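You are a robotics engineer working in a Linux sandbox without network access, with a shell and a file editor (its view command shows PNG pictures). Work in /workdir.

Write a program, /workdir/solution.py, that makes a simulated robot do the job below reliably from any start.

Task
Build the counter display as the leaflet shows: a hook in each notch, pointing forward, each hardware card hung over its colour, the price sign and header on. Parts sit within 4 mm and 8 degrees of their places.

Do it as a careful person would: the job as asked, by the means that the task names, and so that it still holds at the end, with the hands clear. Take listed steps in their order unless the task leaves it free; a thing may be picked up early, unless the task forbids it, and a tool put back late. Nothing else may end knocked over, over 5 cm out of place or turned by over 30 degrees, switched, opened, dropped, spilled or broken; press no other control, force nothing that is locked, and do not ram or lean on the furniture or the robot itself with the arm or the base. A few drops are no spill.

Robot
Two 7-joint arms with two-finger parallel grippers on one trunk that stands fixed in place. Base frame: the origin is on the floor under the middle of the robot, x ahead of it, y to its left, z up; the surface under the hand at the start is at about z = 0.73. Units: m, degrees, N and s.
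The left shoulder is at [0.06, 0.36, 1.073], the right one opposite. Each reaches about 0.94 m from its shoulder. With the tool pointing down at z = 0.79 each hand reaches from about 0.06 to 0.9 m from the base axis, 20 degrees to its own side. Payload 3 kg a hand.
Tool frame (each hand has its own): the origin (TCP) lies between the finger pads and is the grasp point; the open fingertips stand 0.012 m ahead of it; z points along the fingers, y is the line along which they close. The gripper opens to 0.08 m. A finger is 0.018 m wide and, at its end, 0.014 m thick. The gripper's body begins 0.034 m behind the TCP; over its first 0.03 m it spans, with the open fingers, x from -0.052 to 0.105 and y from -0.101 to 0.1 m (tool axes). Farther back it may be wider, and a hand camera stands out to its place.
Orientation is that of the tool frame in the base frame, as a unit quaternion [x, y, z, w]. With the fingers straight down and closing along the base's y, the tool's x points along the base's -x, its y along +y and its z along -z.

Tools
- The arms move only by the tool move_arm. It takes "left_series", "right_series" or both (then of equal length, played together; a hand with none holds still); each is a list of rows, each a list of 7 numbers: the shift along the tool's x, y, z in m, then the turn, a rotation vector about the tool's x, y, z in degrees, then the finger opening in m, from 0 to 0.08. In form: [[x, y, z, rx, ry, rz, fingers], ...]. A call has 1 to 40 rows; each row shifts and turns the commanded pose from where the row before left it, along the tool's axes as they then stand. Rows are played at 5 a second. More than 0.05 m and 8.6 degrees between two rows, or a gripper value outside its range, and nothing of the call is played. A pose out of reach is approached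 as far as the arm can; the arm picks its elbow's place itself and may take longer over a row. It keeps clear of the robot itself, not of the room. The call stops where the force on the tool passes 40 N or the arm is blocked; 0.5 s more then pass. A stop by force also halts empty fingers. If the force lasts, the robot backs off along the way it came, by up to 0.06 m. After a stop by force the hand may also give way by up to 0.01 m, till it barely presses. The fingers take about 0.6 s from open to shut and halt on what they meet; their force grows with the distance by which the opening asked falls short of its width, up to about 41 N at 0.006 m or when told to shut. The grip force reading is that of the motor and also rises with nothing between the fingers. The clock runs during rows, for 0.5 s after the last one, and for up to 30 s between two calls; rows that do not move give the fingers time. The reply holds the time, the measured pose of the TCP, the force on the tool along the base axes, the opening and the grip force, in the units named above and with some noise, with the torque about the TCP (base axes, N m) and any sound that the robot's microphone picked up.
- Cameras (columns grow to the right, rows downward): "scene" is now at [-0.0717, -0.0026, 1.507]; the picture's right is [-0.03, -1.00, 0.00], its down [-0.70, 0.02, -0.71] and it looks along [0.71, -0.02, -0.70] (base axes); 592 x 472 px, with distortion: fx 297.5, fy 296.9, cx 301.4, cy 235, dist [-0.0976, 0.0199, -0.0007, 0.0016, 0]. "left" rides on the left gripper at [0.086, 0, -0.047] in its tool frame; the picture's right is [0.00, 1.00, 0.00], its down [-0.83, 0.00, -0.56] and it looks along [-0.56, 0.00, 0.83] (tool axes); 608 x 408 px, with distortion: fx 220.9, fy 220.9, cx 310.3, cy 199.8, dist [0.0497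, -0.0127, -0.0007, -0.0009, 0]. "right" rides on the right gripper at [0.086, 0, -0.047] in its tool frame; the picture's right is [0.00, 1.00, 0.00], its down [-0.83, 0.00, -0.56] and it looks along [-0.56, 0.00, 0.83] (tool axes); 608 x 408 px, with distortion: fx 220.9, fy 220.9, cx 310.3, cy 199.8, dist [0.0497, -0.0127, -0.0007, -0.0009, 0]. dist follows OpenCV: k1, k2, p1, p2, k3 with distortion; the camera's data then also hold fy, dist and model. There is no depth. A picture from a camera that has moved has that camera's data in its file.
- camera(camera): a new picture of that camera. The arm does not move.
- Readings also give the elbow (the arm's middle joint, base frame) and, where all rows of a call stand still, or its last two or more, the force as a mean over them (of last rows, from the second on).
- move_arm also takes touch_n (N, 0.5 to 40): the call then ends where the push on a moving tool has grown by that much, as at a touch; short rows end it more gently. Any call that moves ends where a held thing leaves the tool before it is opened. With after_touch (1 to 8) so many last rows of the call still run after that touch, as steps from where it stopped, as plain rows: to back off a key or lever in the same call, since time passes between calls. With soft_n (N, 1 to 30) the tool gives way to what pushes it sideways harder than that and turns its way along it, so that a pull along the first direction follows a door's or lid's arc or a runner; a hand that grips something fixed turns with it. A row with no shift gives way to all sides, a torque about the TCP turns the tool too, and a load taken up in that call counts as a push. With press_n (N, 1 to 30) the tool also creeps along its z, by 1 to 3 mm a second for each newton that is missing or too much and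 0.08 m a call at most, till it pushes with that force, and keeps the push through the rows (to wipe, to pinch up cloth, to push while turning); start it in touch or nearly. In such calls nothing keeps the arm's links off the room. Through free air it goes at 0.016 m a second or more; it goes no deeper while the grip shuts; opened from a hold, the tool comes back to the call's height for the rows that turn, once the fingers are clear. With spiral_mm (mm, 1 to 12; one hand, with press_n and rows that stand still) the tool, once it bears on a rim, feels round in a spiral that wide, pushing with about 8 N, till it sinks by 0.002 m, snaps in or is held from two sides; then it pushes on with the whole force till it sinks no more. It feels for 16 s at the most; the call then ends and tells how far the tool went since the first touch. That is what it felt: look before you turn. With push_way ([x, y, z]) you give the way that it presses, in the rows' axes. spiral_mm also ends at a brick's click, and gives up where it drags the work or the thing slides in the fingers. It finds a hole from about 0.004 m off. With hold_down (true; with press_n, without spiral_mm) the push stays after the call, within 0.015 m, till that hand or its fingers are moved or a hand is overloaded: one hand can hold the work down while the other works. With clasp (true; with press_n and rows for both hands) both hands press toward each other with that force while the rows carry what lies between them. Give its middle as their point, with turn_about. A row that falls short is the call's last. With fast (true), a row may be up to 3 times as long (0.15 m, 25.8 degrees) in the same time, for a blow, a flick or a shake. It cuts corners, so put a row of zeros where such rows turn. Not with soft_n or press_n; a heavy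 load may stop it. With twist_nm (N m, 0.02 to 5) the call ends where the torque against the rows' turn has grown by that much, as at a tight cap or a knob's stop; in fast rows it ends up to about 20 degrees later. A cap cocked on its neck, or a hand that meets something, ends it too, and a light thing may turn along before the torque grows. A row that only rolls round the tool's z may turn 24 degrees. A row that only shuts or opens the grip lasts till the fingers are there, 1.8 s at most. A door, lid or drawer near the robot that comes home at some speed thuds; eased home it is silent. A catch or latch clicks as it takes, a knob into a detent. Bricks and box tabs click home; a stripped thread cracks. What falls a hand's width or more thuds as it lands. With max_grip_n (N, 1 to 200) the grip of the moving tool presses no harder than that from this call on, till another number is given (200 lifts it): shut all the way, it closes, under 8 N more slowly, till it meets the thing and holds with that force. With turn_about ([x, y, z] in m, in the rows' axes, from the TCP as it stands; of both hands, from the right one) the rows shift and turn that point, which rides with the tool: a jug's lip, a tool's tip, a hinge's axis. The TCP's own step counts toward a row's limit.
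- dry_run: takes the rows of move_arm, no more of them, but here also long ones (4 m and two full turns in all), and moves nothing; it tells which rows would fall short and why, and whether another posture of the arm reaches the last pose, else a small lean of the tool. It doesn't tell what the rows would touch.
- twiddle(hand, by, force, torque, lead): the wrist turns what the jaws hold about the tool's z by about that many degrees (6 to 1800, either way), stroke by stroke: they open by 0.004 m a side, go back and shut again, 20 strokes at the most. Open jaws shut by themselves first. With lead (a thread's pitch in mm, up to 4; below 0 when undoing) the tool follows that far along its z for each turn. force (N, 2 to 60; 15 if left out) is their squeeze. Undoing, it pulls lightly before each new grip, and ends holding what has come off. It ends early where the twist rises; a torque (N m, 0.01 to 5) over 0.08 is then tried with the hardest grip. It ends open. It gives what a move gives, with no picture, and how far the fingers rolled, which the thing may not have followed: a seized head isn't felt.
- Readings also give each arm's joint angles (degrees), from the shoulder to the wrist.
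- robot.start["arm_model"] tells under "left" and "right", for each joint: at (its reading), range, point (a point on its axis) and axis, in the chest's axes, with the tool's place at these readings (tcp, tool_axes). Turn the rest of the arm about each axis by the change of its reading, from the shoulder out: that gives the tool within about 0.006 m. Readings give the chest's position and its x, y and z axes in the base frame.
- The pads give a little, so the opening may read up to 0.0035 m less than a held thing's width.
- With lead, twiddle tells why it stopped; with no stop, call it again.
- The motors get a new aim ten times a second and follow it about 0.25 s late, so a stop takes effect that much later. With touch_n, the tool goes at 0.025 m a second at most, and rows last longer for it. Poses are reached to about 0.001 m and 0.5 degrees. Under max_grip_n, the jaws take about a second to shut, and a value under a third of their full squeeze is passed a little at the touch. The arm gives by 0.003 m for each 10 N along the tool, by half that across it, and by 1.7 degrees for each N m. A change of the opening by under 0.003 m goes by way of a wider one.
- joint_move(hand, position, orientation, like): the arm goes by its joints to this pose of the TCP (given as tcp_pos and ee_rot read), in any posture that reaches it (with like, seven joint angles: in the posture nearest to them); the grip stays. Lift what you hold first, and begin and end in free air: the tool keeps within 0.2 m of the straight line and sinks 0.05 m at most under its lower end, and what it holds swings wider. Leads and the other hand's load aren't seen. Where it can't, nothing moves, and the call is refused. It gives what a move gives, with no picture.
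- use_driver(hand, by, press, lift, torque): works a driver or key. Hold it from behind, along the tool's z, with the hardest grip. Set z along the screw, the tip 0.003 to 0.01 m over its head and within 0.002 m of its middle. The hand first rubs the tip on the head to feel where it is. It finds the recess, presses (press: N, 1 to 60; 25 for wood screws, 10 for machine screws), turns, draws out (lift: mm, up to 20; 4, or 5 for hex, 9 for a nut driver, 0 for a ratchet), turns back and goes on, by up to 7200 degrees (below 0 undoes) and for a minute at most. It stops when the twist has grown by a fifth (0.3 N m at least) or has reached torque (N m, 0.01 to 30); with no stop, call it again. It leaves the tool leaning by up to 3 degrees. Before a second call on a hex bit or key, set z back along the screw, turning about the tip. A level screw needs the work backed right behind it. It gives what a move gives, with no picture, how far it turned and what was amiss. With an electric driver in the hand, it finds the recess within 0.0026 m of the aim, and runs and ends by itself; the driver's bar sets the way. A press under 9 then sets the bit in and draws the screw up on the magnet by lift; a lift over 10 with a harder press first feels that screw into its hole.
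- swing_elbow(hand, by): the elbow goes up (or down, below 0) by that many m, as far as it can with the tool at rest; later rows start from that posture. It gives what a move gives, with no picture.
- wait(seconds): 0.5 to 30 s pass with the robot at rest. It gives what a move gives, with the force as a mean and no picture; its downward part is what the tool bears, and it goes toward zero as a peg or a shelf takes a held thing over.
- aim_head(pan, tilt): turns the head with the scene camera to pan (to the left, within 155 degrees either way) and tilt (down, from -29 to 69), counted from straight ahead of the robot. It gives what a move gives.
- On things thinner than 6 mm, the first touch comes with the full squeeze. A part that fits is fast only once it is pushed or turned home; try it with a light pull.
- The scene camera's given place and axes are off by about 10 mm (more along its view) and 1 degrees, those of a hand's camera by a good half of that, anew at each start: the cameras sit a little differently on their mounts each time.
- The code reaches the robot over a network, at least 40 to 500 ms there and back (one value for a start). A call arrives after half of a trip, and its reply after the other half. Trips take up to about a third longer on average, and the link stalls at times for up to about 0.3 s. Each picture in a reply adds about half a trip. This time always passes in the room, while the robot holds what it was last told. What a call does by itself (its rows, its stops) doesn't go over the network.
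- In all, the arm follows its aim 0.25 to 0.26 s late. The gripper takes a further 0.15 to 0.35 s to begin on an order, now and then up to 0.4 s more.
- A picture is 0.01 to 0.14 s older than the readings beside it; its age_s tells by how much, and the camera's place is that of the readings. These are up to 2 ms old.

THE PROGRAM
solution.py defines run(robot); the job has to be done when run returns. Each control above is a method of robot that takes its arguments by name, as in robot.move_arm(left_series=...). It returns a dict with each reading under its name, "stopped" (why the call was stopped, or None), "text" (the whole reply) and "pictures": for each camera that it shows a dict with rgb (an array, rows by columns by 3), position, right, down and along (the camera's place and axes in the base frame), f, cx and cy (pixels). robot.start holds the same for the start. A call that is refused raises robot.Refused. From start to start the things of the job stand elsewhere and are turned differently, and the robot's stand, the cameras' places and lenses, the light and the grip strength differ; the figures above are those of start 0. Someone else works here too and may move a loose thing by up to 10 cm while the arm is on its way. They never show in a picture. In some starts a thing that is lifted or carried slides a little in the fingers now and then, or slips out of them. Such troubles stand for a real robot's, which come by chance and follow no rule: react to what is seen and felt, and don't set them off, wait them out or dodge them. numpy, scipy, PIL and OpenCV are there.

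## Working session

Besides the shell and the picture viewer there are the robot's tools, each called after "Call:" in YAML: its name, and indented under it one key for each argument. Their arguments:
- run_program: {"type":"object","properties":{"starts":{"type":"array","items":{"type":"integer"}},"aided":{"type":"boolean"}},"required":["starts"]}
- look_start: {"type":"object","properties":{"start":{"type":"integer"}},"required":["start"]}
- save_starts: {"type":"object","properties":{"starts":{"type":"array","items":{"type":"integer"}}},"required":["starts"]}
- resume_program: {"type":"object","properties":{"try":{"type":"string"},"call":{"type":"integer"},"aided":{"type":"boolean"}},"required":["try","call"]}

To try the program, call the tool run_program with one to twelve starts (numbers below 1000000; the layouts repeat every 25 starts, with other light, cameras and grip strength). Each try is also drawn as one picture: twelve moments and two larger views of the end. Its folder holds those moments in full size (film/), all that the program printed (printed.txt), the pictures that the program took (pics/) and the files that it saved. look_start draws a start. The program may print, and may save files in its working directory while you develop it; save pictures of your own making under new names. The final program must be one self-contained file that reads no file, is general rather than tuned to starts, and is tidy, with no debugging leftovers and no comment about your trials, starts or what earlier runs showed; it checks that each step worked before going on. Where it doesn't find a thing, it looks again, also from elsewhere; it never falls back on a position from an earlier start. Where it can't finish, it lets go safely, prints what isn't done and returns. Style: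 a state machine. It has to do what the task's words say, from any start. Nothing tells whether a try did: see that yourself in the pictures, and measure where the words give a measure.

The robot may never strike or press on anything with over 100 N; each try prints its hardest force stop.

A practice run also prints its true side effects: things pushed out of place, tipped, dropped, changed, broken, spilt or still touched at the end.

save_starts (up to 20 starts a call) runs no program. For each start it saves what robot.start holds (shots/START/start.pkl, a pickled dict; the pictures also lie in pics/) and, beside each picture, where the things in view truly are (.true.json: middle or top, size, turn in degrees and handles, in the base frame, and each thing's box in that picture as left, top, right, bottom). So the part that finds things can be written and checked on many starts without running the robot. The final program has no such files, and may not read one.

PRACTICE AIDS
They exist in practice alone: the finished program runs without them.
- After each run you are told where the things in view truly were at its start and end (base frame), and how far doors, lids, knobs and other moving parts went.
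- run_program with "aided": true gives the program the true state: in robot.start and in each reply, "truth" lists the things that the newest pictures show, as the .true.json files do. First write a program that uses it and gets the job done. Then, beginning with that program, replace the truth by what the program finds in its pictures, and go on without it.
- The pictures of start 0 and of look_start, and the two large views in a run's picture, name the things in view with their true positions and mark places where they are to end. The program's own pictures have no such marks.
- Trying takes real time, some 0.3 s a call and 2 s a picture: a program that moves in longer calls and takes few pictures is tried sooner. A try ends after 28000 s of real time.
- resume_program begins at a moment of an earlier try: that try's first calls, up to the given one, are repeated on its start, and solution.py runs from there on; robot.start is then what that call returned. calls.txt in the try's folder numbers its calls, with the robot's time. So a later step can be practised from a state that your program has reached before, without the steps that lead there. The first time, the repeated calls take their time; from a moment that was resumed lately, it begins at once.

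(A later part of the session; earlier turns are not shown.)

```bash
cd /workdir && cat src/a_geom.py src/b_kin.py src/c_shape.py src/d_kit.py
```

```text
import copy
import enum
import functools
import itertools

import cv2
import numpy as np
from scipy.optimize import least_squares
from scipy.spatial import ConvexHull
from scipy.spatial.transform import Rotation

X, Y, Z = np.eye(3)


# ---------------------------------------------------------------- rigid motions

def unit(v):
    v = np.asarray(v, float)
    return v / np.maximum(np.linalg.norm(v, axis=-1, keepdims=True), 1e-12)


def pose(position=(0, 0, 0), rotation=None):
    T = np.eye(4)
    T[:3, 3] = position
    if rotation is not None:
        T[:3, :3] = rotation
    return T


def shift(x=0.0, y=0.0, z=0.0):
    return pose((x, y, z))


def turn(axis, degrees):
    return pose(rotation=Rotation.from_rotvec(unit(axis) * np.radians(degrees)).as_matrix())


def twist(v):
    """Pose from a shift and a rotation vector, or a stack of them."""
    T = np.tile(np.eye(4), v.shape[:-1] + (1, 1))
    T[..., :3, :3], T[..., :3, 3] = Rotation.from_rotvec(v[..., 3:]).as_matrix(), v[..., :3]
    return T


def spread_of(shifts, turns):
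    """Sizes of a twist, from mm and degrees."""
    return np.r_[np.ones(3) * shifts / 1000, np.radians(np.ones(3) * turns)]


def untwist(T):
    return np.r_[T[:3, 3], Rotation.from_matrix(T[:3, :3]).as_rotvec()]


def inv(T):
    out = np.zeros_like(T)
    out[..., :3, :3] = np.swapaxes(T[..., :3, :3], -1, -2)
    out[..., :3, 3] = -np.einsum("...ij,...j->...i", out[..., :3, :3], T[..., :3, 3])
    out[..., 3, 3] = 1
    return out


def apply(T, points):
    return np.asarray(points) @ T[:3, :3].T + T[:3, 3]


def moved(T, offset):
    """The pose shifted along the base axes."""
    out = T.copy()
    out[..., :3, 3] += offset
    return out


def gap(A, B):
    """Distance (m) and angle (degrees) between two poses."""
    cosine = (np.trace(A[:3, :3].T @ B[:3, :3]) - 1) / 2
    return float(np.linalg.norm(A[:3, 3] - B[:3, 3])), float(np.degrees(np.arccos(np.clip(cosine, -1, 1))))


def within(miss, distance, degrees):
    return miss[0] <= distance and miss[1] <= degrees


def between(A, B, share):
    rotation = Rotation.from_matrix(A[:3, :3].T @ B[:3, :3]).as_rotvec()
    return pose(A[:3, 3] + share * (B[:3, 3] - A[:3, 3]),
                A[:3, :3] @ Rotation.from_rotvec(rotation * share).as_matrix())


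def angle(a, b):
    return float(np.degrees(np.arccos(np.clip(unit(a) @ unit(b), -1, 1))))


def frame(position, z, x):
    """Pose with the given z axis whose x axis is as near as possible to x."""
    z = unit(z)
    x = unit(np.asarray(x, float) - z * (z @ x))
    return pose(position, np.column_stack([x, np.cross(z, x), z]))


def cross(a, b):
    return np.stack([a[..., 1] * b[..., 2] - a[..., 2] * b[..., 1],
                     a[..., 2] * b[..., 0] - a[..., 0] * b[..., 2],
                     a[..., 0] * b[..., 1] - a[..., 1] * b[..., 0]], -1)


def rotation_vectors(R):
    """Rotation vectors of a stack of rotation matrices."""
    v = 0.5 * np.stack([R[:, 2, 1] - R[:, 1, 2], R[:, 0, 2] - R[:, 2, 0], R[:, 1, 0] - R[:, 0, 1]], -1)
    sine = np.linalg.norm(v, axis=1)
    cosine = (np.trace(R, axis1=1, axis2=2) - 1) / 2
    return v * (np.arctan2(sine, cosine) / np.maximum(sine, 1e-9))[:, None]


# ---------------------------------------------------------------- arm kinematics

class Chain:
    """Kinematics of one arm; every method takes a stack of postures (radians)."""

    def __init__(self, model, chest):
        axes, points = [], []
        T = chest
        for axis, point, at in zip(model["axis"], model["point"], model["at"]):
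            axes.append(T[:3, :3] @ unit(axis))
            points.append(apply(T, point))
            T = T @ pose(point) @ turn(axis, -at) @ pose(-np.array(point))
        self.axes, self.points = np.array(axes), np.array(points)
        self.home = T @ pose(model["tcp"], Rotation.from_matrix(np.array(model["tool_axes"]).T).as_matrix())
        self.low, self.high = np.radians(model["range"]).T
        self.shoulder = self.points[1]
        self.skew = np.array([np.cross(np.eye(3), a) for a in self.axes])
        self.skew2 = self.skew @ self.skew
        self.inward = np.sign(self.axes[0, 2])
        elbow, wrist = self.points[[3, 5]]
        balls = [(4, elbow + share * (wrist - elbow) + side * self.axes[5], 0.062)
                 for share in (0, 0.25, 0.5, 0.75, 1) for side in ((-0.06, 0, 0.06) if share > 0.4 else (0,))]
        back = apply(self.home, (0, 0, -0.207))
        balls += [(5, back + out * self.home[:3, 2], 0.052) for out in (-0.03, 0.01, 0.05)]
        self.ball_links, self.ball_points, self.ball_radii = map(np.array, zip(*balls))

    def links(self, Q):
        """Displacement of each link from the zero posture."""
        R = np.eye(3) + np.sin(Q)[..., None, None] * self.skew + (1 - np.cos(Q))[..., None, None] * self.skew2
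        T = np.zeros(Q.shape + (4, 4))
        T[..., :3, :3] = R
        T[..., :3, 3] = self.points - np.einsum("nkij,kj->nki", R, self.points)
        T[..., 3, 3] = 1
        for k in range(1, 7):
            T[:, k] = T[:, k - 1] @ T[:, k]
        return T

    def tool(self, Q):
        return self.links(Q)[:, 6] @ self.home

    def balls(self, Q):
        """Centres of the balls that cover the forearm and the wrist."""
        L = self.links(Q)[:, self.ball_links]
        return np.einsum("nkij,kj->nki", L[..., :3, :3], self.ball_points) + L[..., :3, 3]

    def strain(self, Q):
        """Grows as joints near their stops, the arm straightens or the elbow sinks."""
        near = np.degrees(np.minimum(Q - self.low, self.high - Q))
        near[:, 3] -= 20
        elbow = self.balls(Q)[:, 0, 2] - self.shoulder[2]
        return (np.maximum(1 - near / 30, 0) ** 2).sum(1) + np.maximum(0.08 - elbow, 0) * 3 + 0.1 * np.abs(Q[:, 2])

    def ease(self, targets):
        """A quick guess at how well the arm reaches tool poses: 0 at best, minus infinity if too far."""
        along_tool = targets[..., :3, 2]
        arm = targets[..., :3, 3] - 0.207 * along_tool - self.shoulder
        ahead = (arm * along_tool).sum(-1)
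        length = np.linalg.norm(arm, axis=-1)
        stretch = np.hypot(ahead, np.sqrt(np.maximum(length ** 2 - ahead ** 2, 0)) - 0.088)
        ease = (-np.maximum(stretch - 0.66, 0) * 10 - np.maximum(-ahead / length - 0.1, 0) * 2
                - np.maximum(along_tool[..., 2] + 0.3, 0))
        return np.where((stretch < 0.717) & (ahead > -0.75 * length), ease, -np.inf)

    def seeds(self, targets):
        """Several elbow-up postures to start from for each target: (targets, seeds, joints)."""
        way = targets[:, :3, 3] - 0.2 * targets[:, :3, 2] - self.shoulder
        Q = np.tile(np.radians([[0, 35, 0, 90, roll, 45, -45] for roll in (0, -65, 65, -135, 135)]), (len(targets), 1, 1))
        Q[..., 0] = self.inward * np.arctan2(way[:, 1], way[:, 0])[:, None]
        spins = np.radians(np.arange(-195, 110, 30))
        trials = np.repeat(Q[:, :, None], len(spins), 2)
        trials[..., 6] = spins
        R = self.tool(trials.reshape(-1, 7))[:, :3, :3].reshape(*trials.shape[:3], 3, 3)
        Q[..., 6] = spins[np.einsum("nskij,nij->nsk", R, targets[:, :3, :3]).argmax(2)]
        return Q

    def solve(self, targets, seeds, rounds=40):
        """Postures near the seeds that reach the targets, and which of them do."""
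        Q = np.array(seeds, float)
        targets = np.broadcast_to(targets, (len(Q), 4, 4))
        low, high = self.low + np.radians(5), self.high - np.radians(5)
        low[3], high[5] = np.radians((35, 125))
        lever = 0.25
        live = np.arange(len(Q))
        reached = np.zeros(len(Q), bool)
        for _ in range(rounds):
            q = Q[live] = np.clip(Q[live], low, high)
            L = self.links(q)
            T = L[:, 6] @ self.home
            spin = rotation_vectors(targets[live, :3, :3] @ T[:, :3, :3].transpose(0, 2, 1))
            error = np.hstack([targets[live, :3, 3] - T[:, :3, 3], lever * spin])
            size = np.linalg.norm(error, axis=1)
            reached[live] = size < 2e-4
            going = size >= 2e-4
            if not going.any():
                break
            live, q, L, T, error, size = (a[going] for a in (live, q, L, T, error, size))
            axes = np.einsum("nkij,kj->nki", L[..., :3, :3], self.axes)
            points = np.einsum("nkij,kj->nki", L[..., :3, :3], self.points) + L[..., :3, 3]
            J = np.concatenate([cross(axes, T[:, None, :3, 3] - points), lever * axes], 2)
            damping = (1e-5 + 0.05 * size ** 2)[:, None, None] * np.eye(6)
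            free = np.ones_like(q)
            for _ in range(2):
                W = J * free[..., None]
                step = (W @ np.linalg.solve(W.transpose(0, 2, 1) @ W + damping, error[..., None]))[..., 0]
                free = free * ~(((q <= low) & (step < 0)) | ((q >= high) & (step > 0)))
            Q[live] = q + step * np.minimum(1, 0.5 / np.maximum(np.abs(step).max(1, keepdims=True), 1e-9))
        return Q, reached


# ---------------------------------------------------------------- solids

Paint = enum.IntEnum("Paint", "ANY BOARD TABLE TEAL ORANGE BROWN WHITE BLACK STEEL RED YELLOW BLUE GREEN DIGITS ROBOT",
                     start=0)


def box(x, y, z):
    """Middle and half size (m) of a box given by its extents in mm; one number means plus and minus."""
    spans = np.array([(-s, s) if np.isscalar(s) else sorted(s) for s in (x, y, z)]) / 1000
    return spans.mean(1), (spans[:, 1] - spans[:, 0]) / 2


def tube(x, y, outer, inner, z):
    """The four walls of an upright rectangular tube; half sizes in mm."""
    (ox, oy), (ix, iy) = outer, inner
    return [box((x + s * ix, x + s * ox), (y - oy, y + oy), z) for s in (-1, 1)] + \
           [box((x - ox, x + ox), (y + s * iy, y + s * oy), z) for s in (-1, 1)]


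def along(a, b, spacing):
    count = max(1, round(np.linalg.norm(b - a) / spacing))
    return a + (b - a) * (np.arange(count)[:, None] + 0.5) / count


def separation(A, a, B, b):
    """Gap within each pair of boxes (poses and half sizes) along its best separating axis."""
    R = A[:, :3, :3].transpose(0, 2, 1) @ B[:, :3, :3]
    t = np.einsum("nij,ni->nj", A[:, :3, :3], B[:, :3, 3] - A[:, :3, 3])
    S = np.abs(R)
    faces_a = np.abs(t) - a - np.einsum("nij,nj->ni", S, b)
    faces_b = np.abs(np.einsum("nij,ni->nj", R, t)) - b - np.einsum("nij,ni->nj", S, a)
    i, j = [1, 2, 0], [2, 0, 1]
    edges = (np.abs(t[:, j, None] * R[:, i] - t[:, i, None] * R[:, j])
             - a[:, i, None] * S[:, j] - a[:, j, None] * S[:, i]
             - b[:, None, i] * S[:, :, j] - b[:, None, j] * S[:, :, i])
    sine = np.sqrt(np.maximum(1 - R ** 2, 1e-9))
    edges = np.where(sine > 0.05, edges / sine, -1).reshape(-1, 9)
    return np.hstack([faces_a, faces_b, edges]).max(1)


class Boxes:
    """A set of boxes, for distances and lines of sight."""

    def __init__(self, poses=(), halves=(), paints=Paint.ANY):
        self.poses = np.array(poses, float).reshape(-1, 4, 4)
        self.halves = np.array(halves, float).reshape(-1, 3)
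        self.paints = np.zeros(len(self.halves), int) + paints

    def __add__(self, other):
        return Boxes(np.concatenate([self.poses, other.poses]), np.concatenate([self.halves, other.halves]),
                     np.concatenate([self.paints, other.paints]))

    def __len__(self):
        return len(self.halves)

    def only(self, which):
        return Boxes(self.poses[which], self.halves[which], self.paints[which])

    def grown(self, by):
        return Boxes(self.poses, self.halves + by, self.paints)

    def carried(self, T):
        return Boxes(T @ self.poses, self.halves, self.paints)

    def corners(self):
        signs = np.array(list(itertools.product((-1, 1), repeat=3)))
        return (signs * self.halves[:, None]) @ self.poses[:, :3, :3].transpose(0, 2, 1) + self.poses[:, None, :3, 3]

    def gaps(self, poses, other, most):
        """Least gap to the other boxes when these are carried to each of the poses, capped at `most`."""
        least = np.full(len(poses), float(most))
        if not len(poses) or not len(self) or not len(other):
            return least
        mine = (poses[:, None] @ self.poses).reshape(-1, 4, 4)
        halves = np.tile(self.halves, (len(poses), 1))
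        extent = np.einsum("nij,nj->ni", np.abs(mine[:, :3, :3]), halves) + most
        low, high = mine[:, :3, 3] - extent, mine[:, :3, 3] + extent
        corners = other.corners()
        their_low, their_high = corners.min(1), corners.max(1)
        near = np.flatnonzero(((their_low < high.max(0)) & (their_high > low.min(0))).all(1))
        close = np.ones((len(mine), len(near)), bool)
        for k in range(3):
            close &= (low[:, k, None] < their_high[near, k]) & (high[:, k, None] > their_low[near, k])
        n, m = np.nonzero(close)
        np.minimum.at(least, n // len(self), separation(mine[n], halves[n], other.poses[near[m]], other.halves[near[m]]))
        return least

    def local(self, points):
        """Each point in the frame of each box: (points, boxes, 3)."""
        R = self.poses[:, :3, :3]
        flat = points @ R.transpose(1, 0, 2).reshape(3, -1)
        return flat.reshape(len(points), -1, 3) - np.einsum("bi,bij->bj", self.poses[:, :3, 3], R)

    def distances(self, points):
        """Signed distance of each point from each box."""
        d = np.abs(self.local(points)) - self.halves
        out = np.maximum(d, 0)
        deepest = np.maximum(np.maximum(d[..., 0], d[..., 1]), d[..., 2])
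        return np.sqrt(np.einsum("pbi,pbi->pb", out, out)) + np.minimum(deepest, 0)

    def distance(self, points):
        if not len(self) or not len(points):
            return np.ones(len(points))
        return np.concatenate([self.distances(some).min(1) for some in np.array_split(points, 1 + len(points) * len(self) // 100000)])

    def hide(self, points, eye):
        """Which points lie behind a box as seen from the eye."""
        if not len(self) or not len(points):
            return np.zeros(len(points), bool)
        start = self.local(points)
        way = self.local(eye[None]) - start
        way[np.abs(way) < 1e-9] = 1e-9
        a, b = (-self.halves - start) / way, (self.halves - start) / way
        enter, leave = np.minimum(a, b).max(2), np.maximum(a, b).min(2)
        return ((enter < leave) & (leave > 0) & (enter < 1)).any(1)


def boxes_of(*boxes, paint=Paint.ANY):
    return Boxes([pose(middle) for middle, _ in boxes], [half for _, half in boxes], paint)


def painted(groups):
    return sum((boxes_of(*boxes, paint=paint) for paint, boxes in groups.items()), Boxes())


class Shape:
    """A rigid thing made of painted boxes, steel rods and clear boxes, with prints and lines on it.

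    It holds points on its edges (with their tangents) and on its skin (with their normals and paints)."""

    def __init__(self, bodies, prints=(), lines=(), rods=(), clear=(), spacing=0.003):
        self.opaque, prints = painted(bodies), painted(dict(prints))
        rods = [(np.array(a) / 1000, np.array(b) / 1000, r / 1000) for a, b, r in rods]
        bars = Boxes([frame((a + b) / 2, b - a, Y) for a, b, _ in rods],
                     [(r, r, np.linalg.norm(b - a) / 2) for a, b, r in rods], Paint.STEEL)
        self.solid = self.opaque + bars + boxes_of(*clear)
        self.shown = self.opaque + bars + prints
        edges = [self.box_edges(T[:3, 3], half, spacing) for T, half in zip(self.opaque.poses, self.opaque.halves)]
        edges = np.concatenate(edges)
        edges = [edges[np.unique(np.round(edges / 1e-4), axis=0, return_index=True)[1]]]
        rims = [(a, b, side * r) for a, b, r in rods for side in (-1, 1)]
        for a, b, r in [(np.array(a) / 1000, np.array(b) / 1000, 0) for a, b in lines] + rims:
            points = along(a, b, spacing)
            edges.append(np.c_[points, np.tile(unit(b - a), (len(points), 1)), np.full(len(points), r)])
        edges = np.concatenate(edges)
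        self.points, self.tangents, self.radii = edges[:, :3], edges[:, 3:6], edges[:, 6]
        self.spacing = spacing
        self.skin, self.normals, self.paints, self.area = self.scatter(3000)
        corners = self.solid.corners().reshape(-1, 3)
        self.corners = corners[ConvexHull(corners).vertices]
        self.low, self.high = self.corners.min(0), self.corners.max(0)
        self.middle = (self.low + self.high) / 2

    def box_edges(self, middle, half, spacing):
        """Points on those edges of one box that are also edges of the whole."""
        found = []
        for k in range(3):
            t, u, v = np.roll(np.eye(3), -k, 0)
            for su, sv in itertools.product((-1, 1), repeat=2):
                corner = middle + half * (su * u + sv * v)
                points = along(corner - half * t, corner + half * t, spacing)
                filled = sum(self.opaque.distance(points + 5e-5 * (a * u + b * v)) < 1e-9
                             for a, b in itertools.product((-1, 1), repeat=2))
                points = points[filled % 2 == 1]
                found.append(np.c_[points, np.tile(t, (len(points), 1)), np.zeros(len(points))])
        return np.concatenate(found)

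    def scatter(self, count):
        """Points strewn over the outer faces, with their normals and paints, and the area that each stands for."""
        random = np.random.default_rng(0)
        halves = self.shown.halves
        areas = 8 * halves.prod(1, keepdims=True) / halves
        which, axis = np.divmod(random.choice(areas.size, count, p=areas.ravel() / areas.sum()), 3)
        normals = np.eye(3)[axis] * random.choice((-1, 1), (count, 1))
        points = np.where(normals == 0, random.uniform(-1, 1, (count, 3)), normals) * halves[which]
        R, middles = self.shown.poses[which, :3, :3], self.shown.poses[which, :3, 3]
        points, normals = np.einsum("nij,nj->ni", R, points) + middles, np.einsum("nij,nj->ni", R, normals)
        outer = self.shown.distance(points + 5e-5 * normals) > 0
        return points[outer], normals[outer], self.shown.paints[which][outer], areas.sum() / count


# ---------------------------------------------------------------- the hand and the kit (sizes in mm)

FINGER_SPARE = 0.004
STANDOFF = 0.06
PAD = np.array([(x, 0, z) for x in np.linspace(-8, 8, 13) for z in np.linspace(-5, 11, 13)]) / 1000
HAND_BODY = boxes_of(box(19, 101, (-50, -35)), box(24, 103, (-105, -46)), box((-53, -20), 20, (-80, -36)),
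                     box((76, 114), 17, (-84, -42)), box((20, 95), 10, (-108, -70)), box(44, 100, (-150, -104)),
                     paint=Paint.ROBOT)


def finger_boxes(opening):
    steps = (((0, 14.6), (-6, 12.5)), ((5, 20), (-14, -1)), ((9, 26), (-26, -11)), ((10, 27), (-42, -20)))
    return boxes_of(*[box(9 + (z[1] < -5), side * (500 * opening + np.array(y)), z) for side in (-1, 1) for y, z in steps],
                    paint=Paint.ROBOT)


def hand_boxes(opening, sweep=0.0, margin=0.0):
    """Fingers, palm and wrist in the tool frame, drawn back by `sweep`; `margin` pads all but the fingers."""
    hand = finger_boxes(opening) + HAND_BODY.grown(margin)
    return Boxes(moved(hand.poses, -Z * sweep / 2), hand.halves + Z * sweep / 2, hand.paints)


class Grips:
    """Ways to hold a part, one row for each.

    poses, widths: the tool in the part's frame and the width held, with the fingers shut
    takes, spans: the same for the open fingers, before the part has turned into line with them
    points: where the part is pinched; merits: how well
    sound, firm: whether that spot, and this very grip, hold it well enough to fit it in its place
    """

    def __init__(self, **columns):
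        vars(self).update(columns)

    def __len__(self):
        return len(self.widths)

    def __add__(self, other):
        return Grips(**{name: np.concatenate([column, vars(other)[name]]) for name, column in vars(self).items()})

    def only(self, which):
        return Grips(**{name: column[which] for name, column in vars(self).items()})

    def but(self, **columns):
        return Grips(**{**vars(self), **columns})

    def taking(self):
        return self.but(poses=self.takes, widths=self.spans)

    def gaps(self, T, obstacles, most, sweep=STANDOFF):
        """Room that the open hand has on its way to or from each grip on a part at T."""
        room = np.zeros(len(self))
        for width in np.unique(self.widths):
            these = self.widths == width
            hand = hand_boxes(min(width + 2 * FINGER_SPARE, 0.08), sweep, 0.004)
            room[these] = hand.gaps(T @ self.poses[these], obstacles, most)
        return room


def plain_grips(poses, widths, merits, points, sound, firm):
    return Grips(poses=poses, widths=widths, takes=poses, spans=widths, merits=merits, points=points, sound=sound, firm=sound & firm)


class Kind:
    """A kind of part.

    holds: (point, closing axis, width, merit) of the places where the fingers may take it
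    twins: the motions that leave it looking the same
    stable, shaky: those of its axes that may point up; it is set aside only with a stable one up
    """

    def __init__(self, name, shape, holds, twins, stable, shaky):
        self.name, self.shape, self.holds = name, shape, holds
        self.twins = [np.eye(4)] + twins
        self.rests = np.array([self.resting(up) for up in (*stable, *shaky)])
        self.stable = [self.resting(np.array(up)) for up in sorted({tuple(np.round(twin[:3, :3] @ up))
                                                                    for up in stable for twin in self.twins})]

    def resting(self, up):
        """Its pose on a level surface, with its middle over the origin."""
        T = inv(frame(self.shape.middle, up, np.eye(3)[np.abs(up).argmin()]))
        return moved(T, -Z * apply(T, self.shape.corners)[:, 2].min())

    def pinch(self, poses, width):
        """For each tool pose in the part's frame: how well the pads hold it, whether at all, and whether firmly."""
        touched = np.einsum("nij,pj->npi", poses[:, :3, :3], PAD + Y * (width / 2 - 0.001)) + poses[:, None, :3, 3]
        touched = (self.shape.solid.distance(touched.reshape(-1, 3)) < 0).reshape(len(poses), -1)
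        count = touched.sum(1)
        centre = touched @ PAD / np.maximum(count, 1)[:, None]
        spread = np.sqrt(np.maximum(touched @ (PAD ** 2).sum(1) / np.maximum(count, 1) - (centre ** 2).sum(1), 0))
        bite = np.where(touched, 0.012 - PAD[:, 2], 0).max(1)
        return (spread / 0.006 + np.minimum(bite, 0.012) / 0.012, count >= 3,
                (count >= 4) & (spread > 0.002) & (bite > 0.003))

    def grips(self):
        found = []
        for point, axis, width, merit in self.holds:
            point, width = np.array(point) / 1000, width / 1000
            facing = frame(point, np.roll(axis, 1), np.roll(axis, 2))
            poses = np.array([facing @ turn(Y, degrees) @ shift(z=depth) for degrees in range(0, 360, 15)
                              for depth in np.arange(-20.8, 2, 1.2) / 1000])
            merits, held, firm = self.pinch(poses, width)
            free = held & (hand_boxes(width + 0.001, 0, 0.004).gaps(poses, self.shape.solid, 0.001) > 3e-4)
            found += [(poses[k] @ turn(Z, roll), width, merit + merits[k], point, merit > -1, firm[k])
                      for k in np.flatnonzero(free) for roll in (0, 180)]
        grips = plain_grips(*map(np.array, zip(*found)))
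        return grips.only(grips.gaps(np.eye(4), self.shape.solid, 0.001) > 3e-4)


def polygon(corners):
    return list(zip(corners, np.roll(corners, 1, 0)))


def card_shape(colour):
    turns = np.radians(np.arange(0, 360, 30))
    lines = []
    for x in (-1.15, 1.15):
        lines += polygon(np.c_[np.full(len(turns), x), 5.3 * np.cos(turns), HOLE_Z + 5.3 * np.sin(turns)])
        lines += [((x, -23, z), (x, 23, z)) for z in (14, 23)]
    return Shape({colour: [box(1, 23, 46)]},
                 {Paint.TEAL: [box(1.1, 23, (14, 23))],
                  Paint.ANY: [box(1.1, 4.5, (HOLE_Z - 4.5, HOLE_Z + 4.5)), box(1.1, 11, (-30, 6))]},
                 lines, clear=[box(7, 15.5, (-34.2, 10.2))])


HALF_TURN = [turn(Z, 180)]
POST_Y = (-150, 150)
NOTCH_Y = (-102, -34, 34, 102)
PATCHES = {Paint.RED: 102, Paint.YELLOW: 34, Paint.BLUE: -34, Paint.GREEN: -102}
PATCH_X, PLINTH_TOP, SOCKET_X, SLOT_X = 55, 16, 85, 23
SHOULDER, BAR_HEIGHT, HOLE_Z = 150, 20, 32

POST = Kind("post", Shape({Paint.BROWN: [box(9, 9, (0, SHOULDER)), box(6, 6, (SHOULDER, 187)), box(4.7, 4.7, (187, 190))]}),
            [((0, 0, z), axis, 18, -abs(z - 95) / 300) for z in (25, 70, 100, 130) for axis in (X, Y)]
            + [((0, 0, 172), axis, 12, -0.4) for axis in (X, Y)],
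            [turn(Z, degrees) for degrees in (90, 180, 270)], [X], [Z])

PRICE = Kind("price sign", Shape({Paint.WHITE: [box(2, 35, (0, 42))]},
                                 {Paint.ANY: [box(2.1, 28, (29, 37))], Paint.DIGITS: [box(2.1, 17, (8, 26))]}),
             [((0, y, 32), X, 4, -abs(y) / 100) for y in (-20, 0, 20)] + [((0, 0, z), Y, 70, -0.3) for z in (18, 31)],
             HALF_TURN, [], [Z, X, Y])

CROSSBAR = Kind("crossbar", Shape({Paint.WHITE: [box(7, 138, (0, BAR_HEIGHT))]
                                   + [wall for y in POST_Y for wall in tube(0, y, (12, 12), (6.5, 6.5), (0, BAR_HEIGHT))]
                                   + [box(7, (y + s * 10, y + s * 13), (BAR_HEIGHT, 24)) for y in NOTCH_Y for s in (-1, 1)]}),
                [((0, y, 11), X, 14, -abs(y) / 250) for y in (-118, -68, -34, 0, 34, 68, 118)]
                + [((0, y, 11), X, 24, -0.8) for y in POST_Y]
                + [((0, y, 10), Z, 20, -0.2 - abs(y) / 250) for y in (-68, 0, 68)],
                HALF_TURN, [Z, X], [-Z])

HEADER = Kind("header", Shape({Paint.TEAL: [box(3, 138, (17, 66))],
                               Paint.ORANGE: [box(12, (y - 12, y + 12), (0, 30)) for y in POST_Y]}),
              [((0, y, 54), X, 6, -abs(y) / 250) for y in (-110, -70, -35, 0, 35, 70, 110)]
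              + [((0, y, 41.5), Z, 49, -0.2 - abs(y) / 250) for y in (-70, 0, 70)],
              HALF_TURN, [Z], [X])

HOOK = Kind("hook", Shape({Paint.BLACK: [box(10.5, 8, (21, 24)), box((7.6, 10.5), 8, (0, 21)), box((-10.5, -7.6), 8, (0, 21))]},
                          rods=[((-10.5, 0, 3.3), (-59, 0, 3.3), 1.6), ((-59, 0, 3.3), (-68, 0, 8.8), 1.6)],
                          spacing=0.002),
            [((0, 0, 17), Y, 16, 0), ((0, 0, 15), X, 21, 0)] + [((x, 0, 12), Z, 24, -1.5) for x in (-8, 8)]
            + [((x, 0, 3.3), axis, 3.2, -2) for x in (-26, -45) for axis in (Y, Z)],
            [], [Z, Y, -Y], [-Z])

CARD = Kind("card", card_shape(Paint.ANY),
            [((0, 0, z), Y, 46, 0) for z in (-34, -14, 6)] + [((0, 0, 32), Y, 46, -1)] + [((x, 0, -12), Y, 31, 0) for x in (-4, 4)]
            + [((x, y, -12), Z, 44.4, -0.1) for x in (-4, 4) for y in (-8, 8)],
            HALF_TURN, [X], [Z, -Z, Y])

PLINTH = Shape({Paint.TEAL: [box((7.5, 116.5), 169.5, (0, PLINTH_TOP))],
                Paint.ORANGE: [wall for y in POST_Y for wall in tube(SOCKET_X, y, (14.3, 14.3), (11.3, 11.3), (PLINTH_TOP, 52))]
                + tube(SLOT_X, 0, (6.6, 40), (2.8, 36.5), (PLINTH_TOP, 24.6))},
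               {colour: [box((PATCH_X - 11, PATCH_X + 11), (y - 21, y + 21), (PLINTH_TOP, PLINTH_TOP + 1))]
                for colour, y in PATCHES.items()},
               [line for y in PATCHES.values() for line in polygon([(PATCH_X + 11 * a, y + 21 * b, PLINTH_TOP + 1.01)
                                                                    for a, b in ((-1, -1), (1, -1), (1, 1), (-1, 1))])],
               spacing=0.004)

BOARD = Shape({Paint.BOARD: [box(170, 440, (-10, 0))]}, {Paint.WHITE: [box((-165, -150), (320, 431), (0, 0.1))]}, spacing=0.01)
HOLDERS = boxes_of(*[wall for y in (240, 320) for wall in tube(100, y, (17.7, 17.7), (11, 11), (0, 22.4))],
                   *[box((x - 5.5, x + 5.5), (y - 29, y + 29), (0, 10.5)) for x in (-12, 84) for y in (-255, -345)],
                   *tube(-100, -300, (6, 41), (3, 37), (0, 10.3)),
                   *[box((-85, -35), (y - 5, y + 5), (0, 8)) for y in (-68, 68)], paint=Paint.BROWN)
TABLE = boxes_of(box((-210, 550), 600, (-60, -10)), paint=Paint.TABLE)
STAND = [box((3, 45), 210, (25, 220)), box((45, 100), 210, (55, 140))]
LEAFLET = Shape({Paint.WHITE: [box((0, 3), 210, (0, 297))]}, {Paint.WHITE: STAND}, clear=STAND, spacing=0.01)
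LEAFLET_LEAN = 30
TABLE_HEIGHT, TOLERANCE = 0.73, (0.004, 8)
UNSEEN_TABLE = boxes_of(box((450, 1400), 900, (0, 950)), box((900, 1400), 900, (0, 1010)))
UNSEEN_THINGS = boxes_of(box((-110, 190), 400, (0, 195)), box(200, 470, (0, 80)), box((230, 450), 430, (0, 270)))
```

```bash
cd /workdir && cat src/e_view.py src/f_world.py
```

```text
# ---------------------------------------------------------------- pictures and edge fitting

# Each paint as it looks in shade and in full light, with the light made neutral.
PALETTE = {Paint.BOARD: ((121, 99, 65), (148, 125, 88)), Paint.TABLE: ((70, 81, 70), (82, 102, 94)),
           Paint.TEAL: ((29, 38, 34), (44, 61, 63)), Paint.ORANGE: ((45, 12, 3), (120, 50, 20)),
           Paint.BROWN: ((54, 34, 17), (84, 59, 36)), Paint.WHITE: ((137, 127, 105), (189, 187, 171)),
           Paint.BLACK: ((20, 17, 14), (34, 33, 32)), Paint.STEEL: ((96, 81, 63), (136, 123, 107)),
           Paint.RED: ((154, 24, 20), (142, 52, 50)), Paint.YELLOW: ((201, 169, 26), (190, 167, 60)),
           Paint.BLUE: ((33, 70, 150), (56, 86, 148)), Paint.GREEN: ((38, 102, 48), (60, 110, 70)),
           Paint.DIGITS: ((105, 40, 32), (150, 112, 98))}
NEAR = 0.17


def colour_features(rgb):
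    """Brightness, red against green and yellow against blue, all as logarithms."""
    return np.log(np.float32(rgb) + 6) @ np.float32([[1 / 3, 1, 0.5], [1 / 3, -1, 0.5], [1 / 3, 0, -1]])


def colour_model(paint):
    """Middle of a paint's colours and the matrix that scales their scatter to one."""
    if paint is Paint.ANY:
        return np.float32([4.3, 0, 0.2]), np.diag(np.float32([1.2, 3, 2.5]))
    dull, bright = colour_features(PALETTE[paint])
    middle, span = (dull + bright) / 2, (bright - dull) / 2
    vivid = 1 + np.linalg.norm(middle[1:])
    scatter = np.diag([0.25, 0.04 * vivid, 0.06 * vivid]) ** 2 + np.outer(span, span)
    return middle, np.linalg.cholesky(np.linalg.inv(scatter)).astype(np.float32)


MIDDLES, SCALES = map(np.array, zip(*map(colour_model, (Paint.ANY, *PALETTE))))


def given_pose(picture):
    axes = np.column_stack([picture["right"], picture["down"], picture["along"]])
    return pose(picture["position"], Rotation.from_matrix(axes).as_matrix())


class Lens:
    """A camera; `correction` tells how it truly sits, relative to the place that its pictures give."""

    def __init__(self, picture):
        self.height, self.width = picture["rgb"].shape[:2]
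        self.focus = np.array([picture["f"], picture.get("fy", picture["f"])])
        self.centre = np.array([picture["cx"], picture["cy"]])
        self.dist = np.array(picture.get("dist", np.zeros(5)), float)
        self.correction, self.balance = np.eye(4), np.zeros(3, np.float32)
        pixels = np.stack(np.meshgrid(np.arange(0, self.width, 2), np.arange(0, self.height, 2)), -1) + 0.5
        self.grid = np.ascontiguousarray(self.rays(pixels).T.reshape(3, *pixels.shape[:2]), np.float32)

    def rays(self, pixels):
        matrix = np.array([[self.focus[0], 0, self.centre[0]], [0, self.focus[1], self.centre[1]], [0, 0, 1]])
        flat = cv2.undistortPoints(np.asarray(pixels, float).reshape(-1, 1, 2), matrix, self.dist)[:, 0]
        return unit(np.c_[flat, np.ones(len(flat))])

    def project(self, x, y, z):
        """Columns and rows of points in the camera's frame, and which of them fall inside the picture."""
        k1, k2, p1, p2, k3 = self.dist.tolist()
        (fx, fy), (cx, cy) = self.focus.tolist(), self.centre.tolist()
        depth = np.maximum(z, 1e-3)
        x, y = x / depth, y / depth
        r2 = np.minimum(x * x + y * y, 3.5)
        radial = 1 + r2 * (k1 + r2 * (k2 + r2 * k3)) + 2 * (p1 * y + p2 * x)
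        u, v = (x * radial + p2 * r2) * fx + cx, (y * radial + p1 * r2) * fy + cy
        return u, v, (z > 0.015) & (u > 2) & (v > 2) & (u < self.width - 3) & (v < self.height - 3)


class View:
    """One picture; `blockers` are the parts of the robot that it may show."""

    def __init__(self, picture, lens, blockers=Boxes()):
        self.rgb = np.ascontiguousarray(picture["rgb"][..., :3])
        self.given, self.lens, self.blockers = given_pose(picture), lens, blockers
        self.tone = cv2.GaussianBlur((np.float32(self.rgb) / 255) ** 1.6, (0, 0), 0.5)
        self.costs = self.least_costs = None

    @property
    def camera(self):
        return self.given @ self.lens.correction

    @property
    def eye(self):
        return self.camera[:3, 3]

    def project(self, points):
        """Pixels of points in the base frame, and which of them fall inside the picture."""
        C = self.camera
        u, v, inside = self.lens.project(*np.moveaxis((points - C[:3, 3]) @ C[:3, :3], -1, 0))
        return np.stack([u, v], -1), inside

    def on_level(self, pixels, z):
        rays = self.lens.rays(pixels) @ self.camera[:3, :3].T
        return self.eye + rays * ((z - self.eye[2]) / np.minimum(rays[:, 2], -1e-3))[:, None]

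    def weigh_colours(self, known):
        """Find how badly each paint explains each pixel; what is known to be in view sets the white balance."""
        features = colour_features(self.rgb)
        paints = self.render(known + self.blockers)[1]
        plain = np.isin(paints, (Paint.BOARD, Paint.TABLE, Paint.TEAL))
        if plain.sum() > 1500:
            self.lens.balance = np.median(features[::2, ::2][plain] - MIDDLES[paints[plain]], axis=0)
        features = np.ascontiguousarray((features.reshape(-1, 3) - self.lens.balance).T)
        density = np.array([scale.diagonal().prod() * (1 + ((scale.T @ (features - middle[:, None])) ** 2).sum(0) / 5) ** -4
                            for middle, scale in zip(MIDDLES, SCALES)])
        self.costs = np.int8(-16 * np.log(0.05 + density / density.mean(0)))
        self.costs[Paint.ANY] = 0
        self.least_costs = self.costs.min(0)
        self.costs = np.vstack([self.costs, self.least_costs])
        streak = np.linalg.norm(colour_features(self.rgb) - colour_features(cv2.medianBlur(self.rgb, 11)), axis=2)
        streak = cv2.GaussianBlur(np.minimum(streak / 0.25, 1), (0, 0), 0.8).ravel()
        self.costs[Paint.STEEL] = np.minimum(self.costs[Paint.STEEL], self.least_costs + 30 - 90 * streak)

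    def seen_edges(self, shape, T, others):
        """Which points on the edges of a placed shape this view shows."""
        points, tangents = self.edges(shape, T)
        shown = np.flatnonzero(self.project(points)[1] & (np.abs((tangents * unit(points - self.eye)).sum(1)) < 0.95))
        if len(shown):
            reach = np.linalg.norm(others.halves, axis=1) + np.linalg.norm(shape.high - shape.low) / 2
            sight = along(self.eye, apply(T, shape.middle), 0.03)
            others = others.only(np.linalg.norm(others.poses[:, None, :3, 3] - sight, axis=2).min(1) < reach + 0.015)
            shown = shown[~(shape.opaque.carried(T).grown(-1e-4) + others).hide(points[shown], self.eye)]
        return shown

    def edges(self, shape, T, which=slice(None)):
        """Points on the edges of a placed shape, those of rods on their rims as seen from here, and their tangents."""
        points, tangents = apply(T, shape.points[which]), shape.tangents[which] @ T[:3, :3].T
        return points + unit(cross(tangents, points - self.eye)) * shape.radii[which, None], tangents

    def match(self, points, tangents, reach):
        """Search across each projected edge for a step in colour, up to `reach` pixels away; close by, pixels count less.

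        Gives the step's offset (pixels), its clarity (0 to 1), the offset's slopes with the point's place,
        and the edge's scale (pixels to the metre)."""
        zoom = np.maximum(NEAR / ((points - self.eye) @ self.camera[:3, 2]), 1)[:, None, None]
        pixels = self.project(points[:, None] + 1e-5 * np.eye(4, 3, -1))[0]
        pixels, slopes = pixels[:, 0], (pixels[:, 1:] - pixels[:, :1]) / 1e-5 / zoom
        way = np.einsum("nji,nj->ni", slopes, tangents)
        scale, way = np.linalg.norm(way, axis=1), unit(way)
        normal = np.c_[-way[:, 1], way[:, 0]]
        steps = np.arange(-np.ceil(2 * reach) - 3, np.ceil(2 * reach) + 4) / 2
        profile = 0
        for side in (-1, 0, 1):
            at = np.float32(pixels[:, None] + zoom * (side * way[:, None] + steps[:, None] * normal[:, None]))
            profile = profile + cv2.remap(self.tone, at, None, cv2.INTER_CUBIC, borderMode=cv2.BORDER_REPLICATE) / 3
        change = profile[:, 2:] - profile[:, :-2]
        contrast = np.linalg.norm(change / (np.abs(profile[:, 1:-1]) + 0.015) ** 0.7, axis=2)[:, 1:-1]
        change = np.linalg.norm(change, axis=2)
        left, mid, right = change[:, :-2], change[:, 1:-1], change[:, 2:]
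        steps = steps[2:-2]
        contrast *= (mid >= left) & (mid > right)
        best = (np.arange(len(points)), (contrast * np.exp(-(steps / reach) ** 2)).argmax(1))
        left, mid, right, contrast = left[best], mid[best], right[best], contrast[best]
        offset = steps[best[1]] + 0.25 * np.clip((right - left) / np.maximum(2 * mid - left - right, 1e-9), -1, 1)
        return offset, contrast ** 2 / (contrast ** 2 + 0.13 ** 2), np.einsum("ni,nji->nj", normal, slopes), scale

    def render(self, boxes):
        """Distance and paint of the nearest box at every second pixel."""
        C = self.camera
        size = np.array(self.lens.grid.shape[1:])
        depth, paints = np.full(size, np.inf, np.float32), np.zeros(size, np.uint8)
        corners = boxes.corners()
        pixels = self.project(corners)[0][..., ::-1] / 2
        ahead = (corners - C[:3, 3]) @ C[:3, 2] > 0.01
        pad = 2 + 0.03 * np.ptp(pixels, axis=1).max(1, keepdims=True)
        whole = ~ahead.all(1, keepdims=True)
        lows = np.clip(np.where(whole, 0, pixels.min(1) - pad), 0, size).astype(int)
        highs = np.clip(np.where(whole, size, pixels.max(1) + pad), 0, size).astype(int)
        for k in np.flatnonzero(ahead.any(1) & (lows < highs).all(1)):
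            window = np.s_[lows[k, 0]:highs[k, 0], lows[k, 1]:highs[k, 1]]
            seen_from = (inv(boxes.poses[k]) @ C).astype(np.float32)
            pace = 1 / (np.tensordot(seen_from[:3, :3], self.lens.grid[(slice(None), *window)], 1) + np.float32(1e-12))
            middle, span = -seen_from[:3, 3, None, None] * pace, np.abs(pace) * np.float32(boxes.halves[k, :, None, None])
            enter, leave = (middle - span).max(0), (middle + span).min(0)
            hit = (enter < leave) & (enter > 0) & (enter < depth[window])
            depth[window][hit], paints[window][hit] = enter[hit], boxes.paints[k]
        return depth, paints


def twist_slopes(T, points, slopes):
    """How measures with these slopes at the points change as a twist of the frame T carries the points along."""
    slopes = slopes @ T[:3, :3]
    return np.c_[slopes, cross(apply(inv(T), points), slopes)]


class Guess:
    """A shape's pose that may be off by a twist of the frame `anchor` of about the size `spread`."""

    def __init__(self, shape, T, spread, anchor=None):
        self.shape, self.first, self.spread = shape, T, spread
        self.anchor = pose(apply(T, shape.middle)) if anchor is None else anchor
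        self.change, self.covariance = np.zeros(6), np.diag(spread ** 2)
        self.edge_length = self.edge_support = 0.0

    def changed(self, change):
        return self.anchor @ twist(change) @ inv(self.anchor) @ self.first

    @property
    def pose(self):
        return self.changed(self.change)

    def doubt(self, points):
        """The greatest uncertainty (m) in the place of any of these points of the shape."""
        slopes = twist_slopes(self.anchor, np.repeat(apply(self.pose, points), 3, 0), np.tile(np.eye(3), (len(points), 1)))
        return float(np.sqrt(((slopes @ self.covariance) * slopes).sum(1).reshape(-1, 3).sum(1).max()))


def adjust(guesses, views, others, reaches=(3, 2, 2, 1.5, 1.2), lenses=(), steady=()):
    """Fit the guesses, and how the named lenses sit, to the edges in the views.

    Each view may be slightly off as well, except the steady ones, which set the frame."""
    spreads = np.array([guess.spread for guess in guesses] + [spread_of(20, 2)] * len(lenses)
                       + [spread_of(0.4, 0.05) * (0.1 if view in steady else 1) for view in views])
    state = np.zeros_like(spreads)
    state[:len(guesses)] = [guess.change for guess in guesses]
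    drifting = [copy.copy(view) for view in views]
    corrections = [lens.correction for lens in lenses]
    shown = {}
    for stage, reach in enumerate(reaches):
        H = np.diag(spreads.ravel() ** -2)
        pull = -H @ state.ravel()
        for k, guess in enumerate(guesses):
            T = guess.pose
            guess.edge_length = guess.edge_support = 0.0
            around = sum((other.shape.shown.carried(other.pose) for other in guesses if other is not guess), others)
            for n, view in enumerate(drifting):
                if stage in (0, len(reaches) // 2):
                    shown[k, n] = view.seen_edges(guess.shape, T, around.grown(-4e-4) + view.blockers)
                if not len(shown[k, n]):
                    continue
                points, tangents = view.edges(guess.shape, T, shown[k, n])
                offset, clarity, slopes, scale = view.match(points, tangents, reach)
                length = scale * guess.shape.spacing
                guess.edge_length += length.sum()
                guess.edge_support += length @ (clarity * np.exp(-(offset / 0.9) ** 2))
                weights = 1.6 * np.minimum(length, 4) * clarity / (1 + (offset / (0.3 * reach)) ** 2)
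                A = np.zeros((len(points), *state.shape))
                A[:, k] = twist_slopes(guess.anchor @ twist(guess.change), points, slopes)
                A[:, n - len(views)] = -twist_slopes(view.camera, points, slopes)
                if view.lens in lenses:
                    A[:, len(guesses) + lenses.index(view.lens)] = A[:, n - len(views)]
                A = A.reshape(len(points), -1)
                H += A.T @ (A * weights[:, None])
                pull += A.T @ (weights * offset)
        covariance = np.linalg.inv(H)
        state += (covariance @ pull).reshape(-1, 6)
        for k, guess in enumerate(guesses):
            guess.change, guess.covariance = state[k].copy(), covariance[6 * k:6 * k + 6, 6 * k:6 * k + 6]
        for lens, correction, change in zip(lenses, corrections, state[len(guesses):]):
            lens.correction = correction @ twist(change)
        for view, original, change in zip(drifting, views, state[-len(views):]):
            view.given = original.given @ twist(change)


# ---------------------------------------------------------------- what is known of the table

class Trouble(Exception):
    """A step did not go as planned."""


class Part:
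    """`misses` lists the grips that came to nothing, as tool poses in the part's frame."""

    def __init__(self, kind, colour=None):
        self.kind, self.colour = kind, colour
        self.shape = card_shape(colour) if colour else kind.shape
        self.name = f"{colour.name.lower()} {kind.name}" if colour else kind.name
        self.pose = self.last_seen = None
        self.misses, self.missing = [], False

    @property
    def solid(self):
        return self.shape.solid.carried(self.pose)

    @property
    def middle(self):
        return apply(self.pose, self.shape.middle)

    def like(self, T):
        """Of the poses in which the part looks as it does now, the one nearest to T."""
        return min((self.pose @ twin for twin in self.kind.twins), key=lambda same: gap(same, T)[1])

    def miss(self, T):
        """How far the part's middle is from where it would be at T, and by how much it is turned."""
        middle = pose(self.shape.middle)
        return gap(self.like(T) @ middle, T @ middle)


class Place:
    """Where a part is to end (mm, in the board's frame), and the places whose parts carry it.

    way: the offsets by which a part leaves the place; at the last but one it is just free
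    play: how far it may be off along each axis at that point and still go in; 0 along the way itself
    drop: how far over the place it is let go, where the fingers have no room lower down or nothing may be pressed
    """

    def __init__(self, name, kind, home, way, play, supports=(), drop=0, colour=None):
        self.name, self.kind, self.colour, self.supports, self.drop = name, kind, colour, supports, drop / 1000
        self.home, self.way, self.play = pose(np.array(home) / 1000), np.array(way) / 1000, np.array(play) / 1000
        self.part, self.setbacks, self.tries = None, 0, 0

    def takes(self, part):
        return part.kind is self.kind and part.colour is self.colour


def leaflet_places():
    """The places in the leaflet's order."""
    def upward(depth):
        return [(0, 0, depth + 6), (0, 0, depth + 27)]

    bar_z = PLINTH_TOP + SHOULDER
    hook_z, header_z = bar_z - 1, bar_z + BAR_HEIGHT
    posts = [Place(f"{side} post", POST, (SOCKET_X, y, PLINTH_TOP), upward(36), (2, 2, 0))
             for side, y in zip(("right", "left"), POST_Y)]
    price = Place("price sign", PRICE, (SLOT_X, 0, PLINTH_TOP), upward(9), (0.8, 1.5, 0))
    bar = Place("crossbar", CROSSBAR, (SOCKET_X, 0, bar_z), upward(40), (1.6, 1.6, 0), posts)
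    hooks = {y: Place(f"hook over {colour.name.lower()}", HOOK, (SOCKET_X, y, hook_z), upward(23), (0.6, 2, 0), [bar], 6)
             for colour, y in reversed(PATCHES.items())}
    over_the_tip = [(0, 0, 3.7), (-28, 0, 3.7), (-38, 0, 8.7), (-47, 0, 9.2), (-66, 0, 9.2)]
    cards = [Place(f"{colour.name.lower()} card", CARD, (PATCH_X, y, hook_z - HOLE_Z - 0.4), over_the_tip, (0, 3, 3),
                   [hooks[y]], 1.5, colour) for colour, y in PATCHES.items()]
    header = Place("header", HEADER, (SOCKET_X, 0, header_z), upward(20), (1.6, 1.6, 0), posts)
    return [*posts, price, bar, *hooks.values(), *cards, header]


class World:
    """The board's pose, the leaflet, the parts and their places; a pose is None while it is not known."""

    def __init__(self):
        self.board = None
        self.leaflet = Part(Kind("leaflet", LEAFLET, [], [], [], []))
        self.parts = ([Part(kind) for kind in (CROSSBAR, HEADER, POST, POST, PRICE)]
                      + [Part(CARD, colour) for colour in PATCHES] + [Part(HOOK) for _ in NOTCH_Y])
        self.places = leaflet_places()

    def known(self, *without):
        return [part for part in (self.leaflet, *self.parts) if part.pose is not None and part not in without]

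    def place_of(self, part):
        return next((place for place in self.places if place.part is part), None)

    def loose(self, *without):
        return [part for part in self.known(self.leaflet, *without) if not self.place_of(part)]

    def vacate(self, part):
        for place in self.places:
            if place.part is part:
                place.part = None

    def lose(self, part):
        self.vacate(part)
        part.pose, part.last_seen = None, part.last_seen if part.pose is None else part.pose

    def take_stock(self):
        """Note which part sits in which place."""
        for place in self.places:
            misses = ((part, part.miss(self.board @ place.home)) for part in self.known() if place.takes(part))
            place.part = next((part for part, miss in misses if within(miss, *TOLERANCE)), None)

    def seat(self, place):
        """The pose in which a part fits the place, as its supports really stand."""
        home = self.board @ place.home
        if not place.supports or not all(support.part for support in place.supports):
            return home
        if len(place.supports) == 1:
            support = place.supports[0]
            return support.part.like(self.board @ support.home) @ inv(support.home) @ place.home
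        right, left = (apply(support.part.pose, POST.shape.high * Z) for support in place.supports)
        return frame((*(right + left)[:2] / 2, home[2, 3]), Z, np.cross(left - right, Z))

    def ground(self):
        return (TABLE + BOARD.solid).carried(self.board)

    def sunk(self, shape, poses):
        """How deep the shape reaches into the board or the table at each pose."""
        on_board = np.float32(inv(self.board) @ poses)
        x, y, z = (on_board[:, :3, :3] @ np.float32(shape.corners.T) + on_board[:, :3, 3:]).transpose(1, 0, 2)
        inside = np.minimum(BOARD.high[0] - np.abs(x), BOARD.high[1] - np.abs(y))
        return np.maximum(np.where(inside > 0, np.minimum(inside, -z), -1), BOARD.low[2] - z).max(1)

    def things(self, *without):
        """All that stands on the board and the table."""
        return sum((part.solid for part in self.known(*without)), (HOLDERS + PLINTH.solid).carried(self.board))

    def obstacles(self, *without):
        """What the arms must keep clear of; before the first survey, all the room in which things may stand."""
        if self.board is None:
            return UNSEEN_TABLE
        if self.leaflet.pose is None:
            return self.ground() + UNSEEN_THINGS.carried(self.board)
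        return self.ground() + self.things(*without)

    def drawn(self, *without):
        """All that is known, as a camera sees it."""
        if self.board is None:
            return Boxes()
        return sum((part.shape.shown.carried(part.pose) for part in self.known(*without)),
                   (TABLE + BOARD.shown + HOLDERS + PLINTH.shown).carried(self.board))
```

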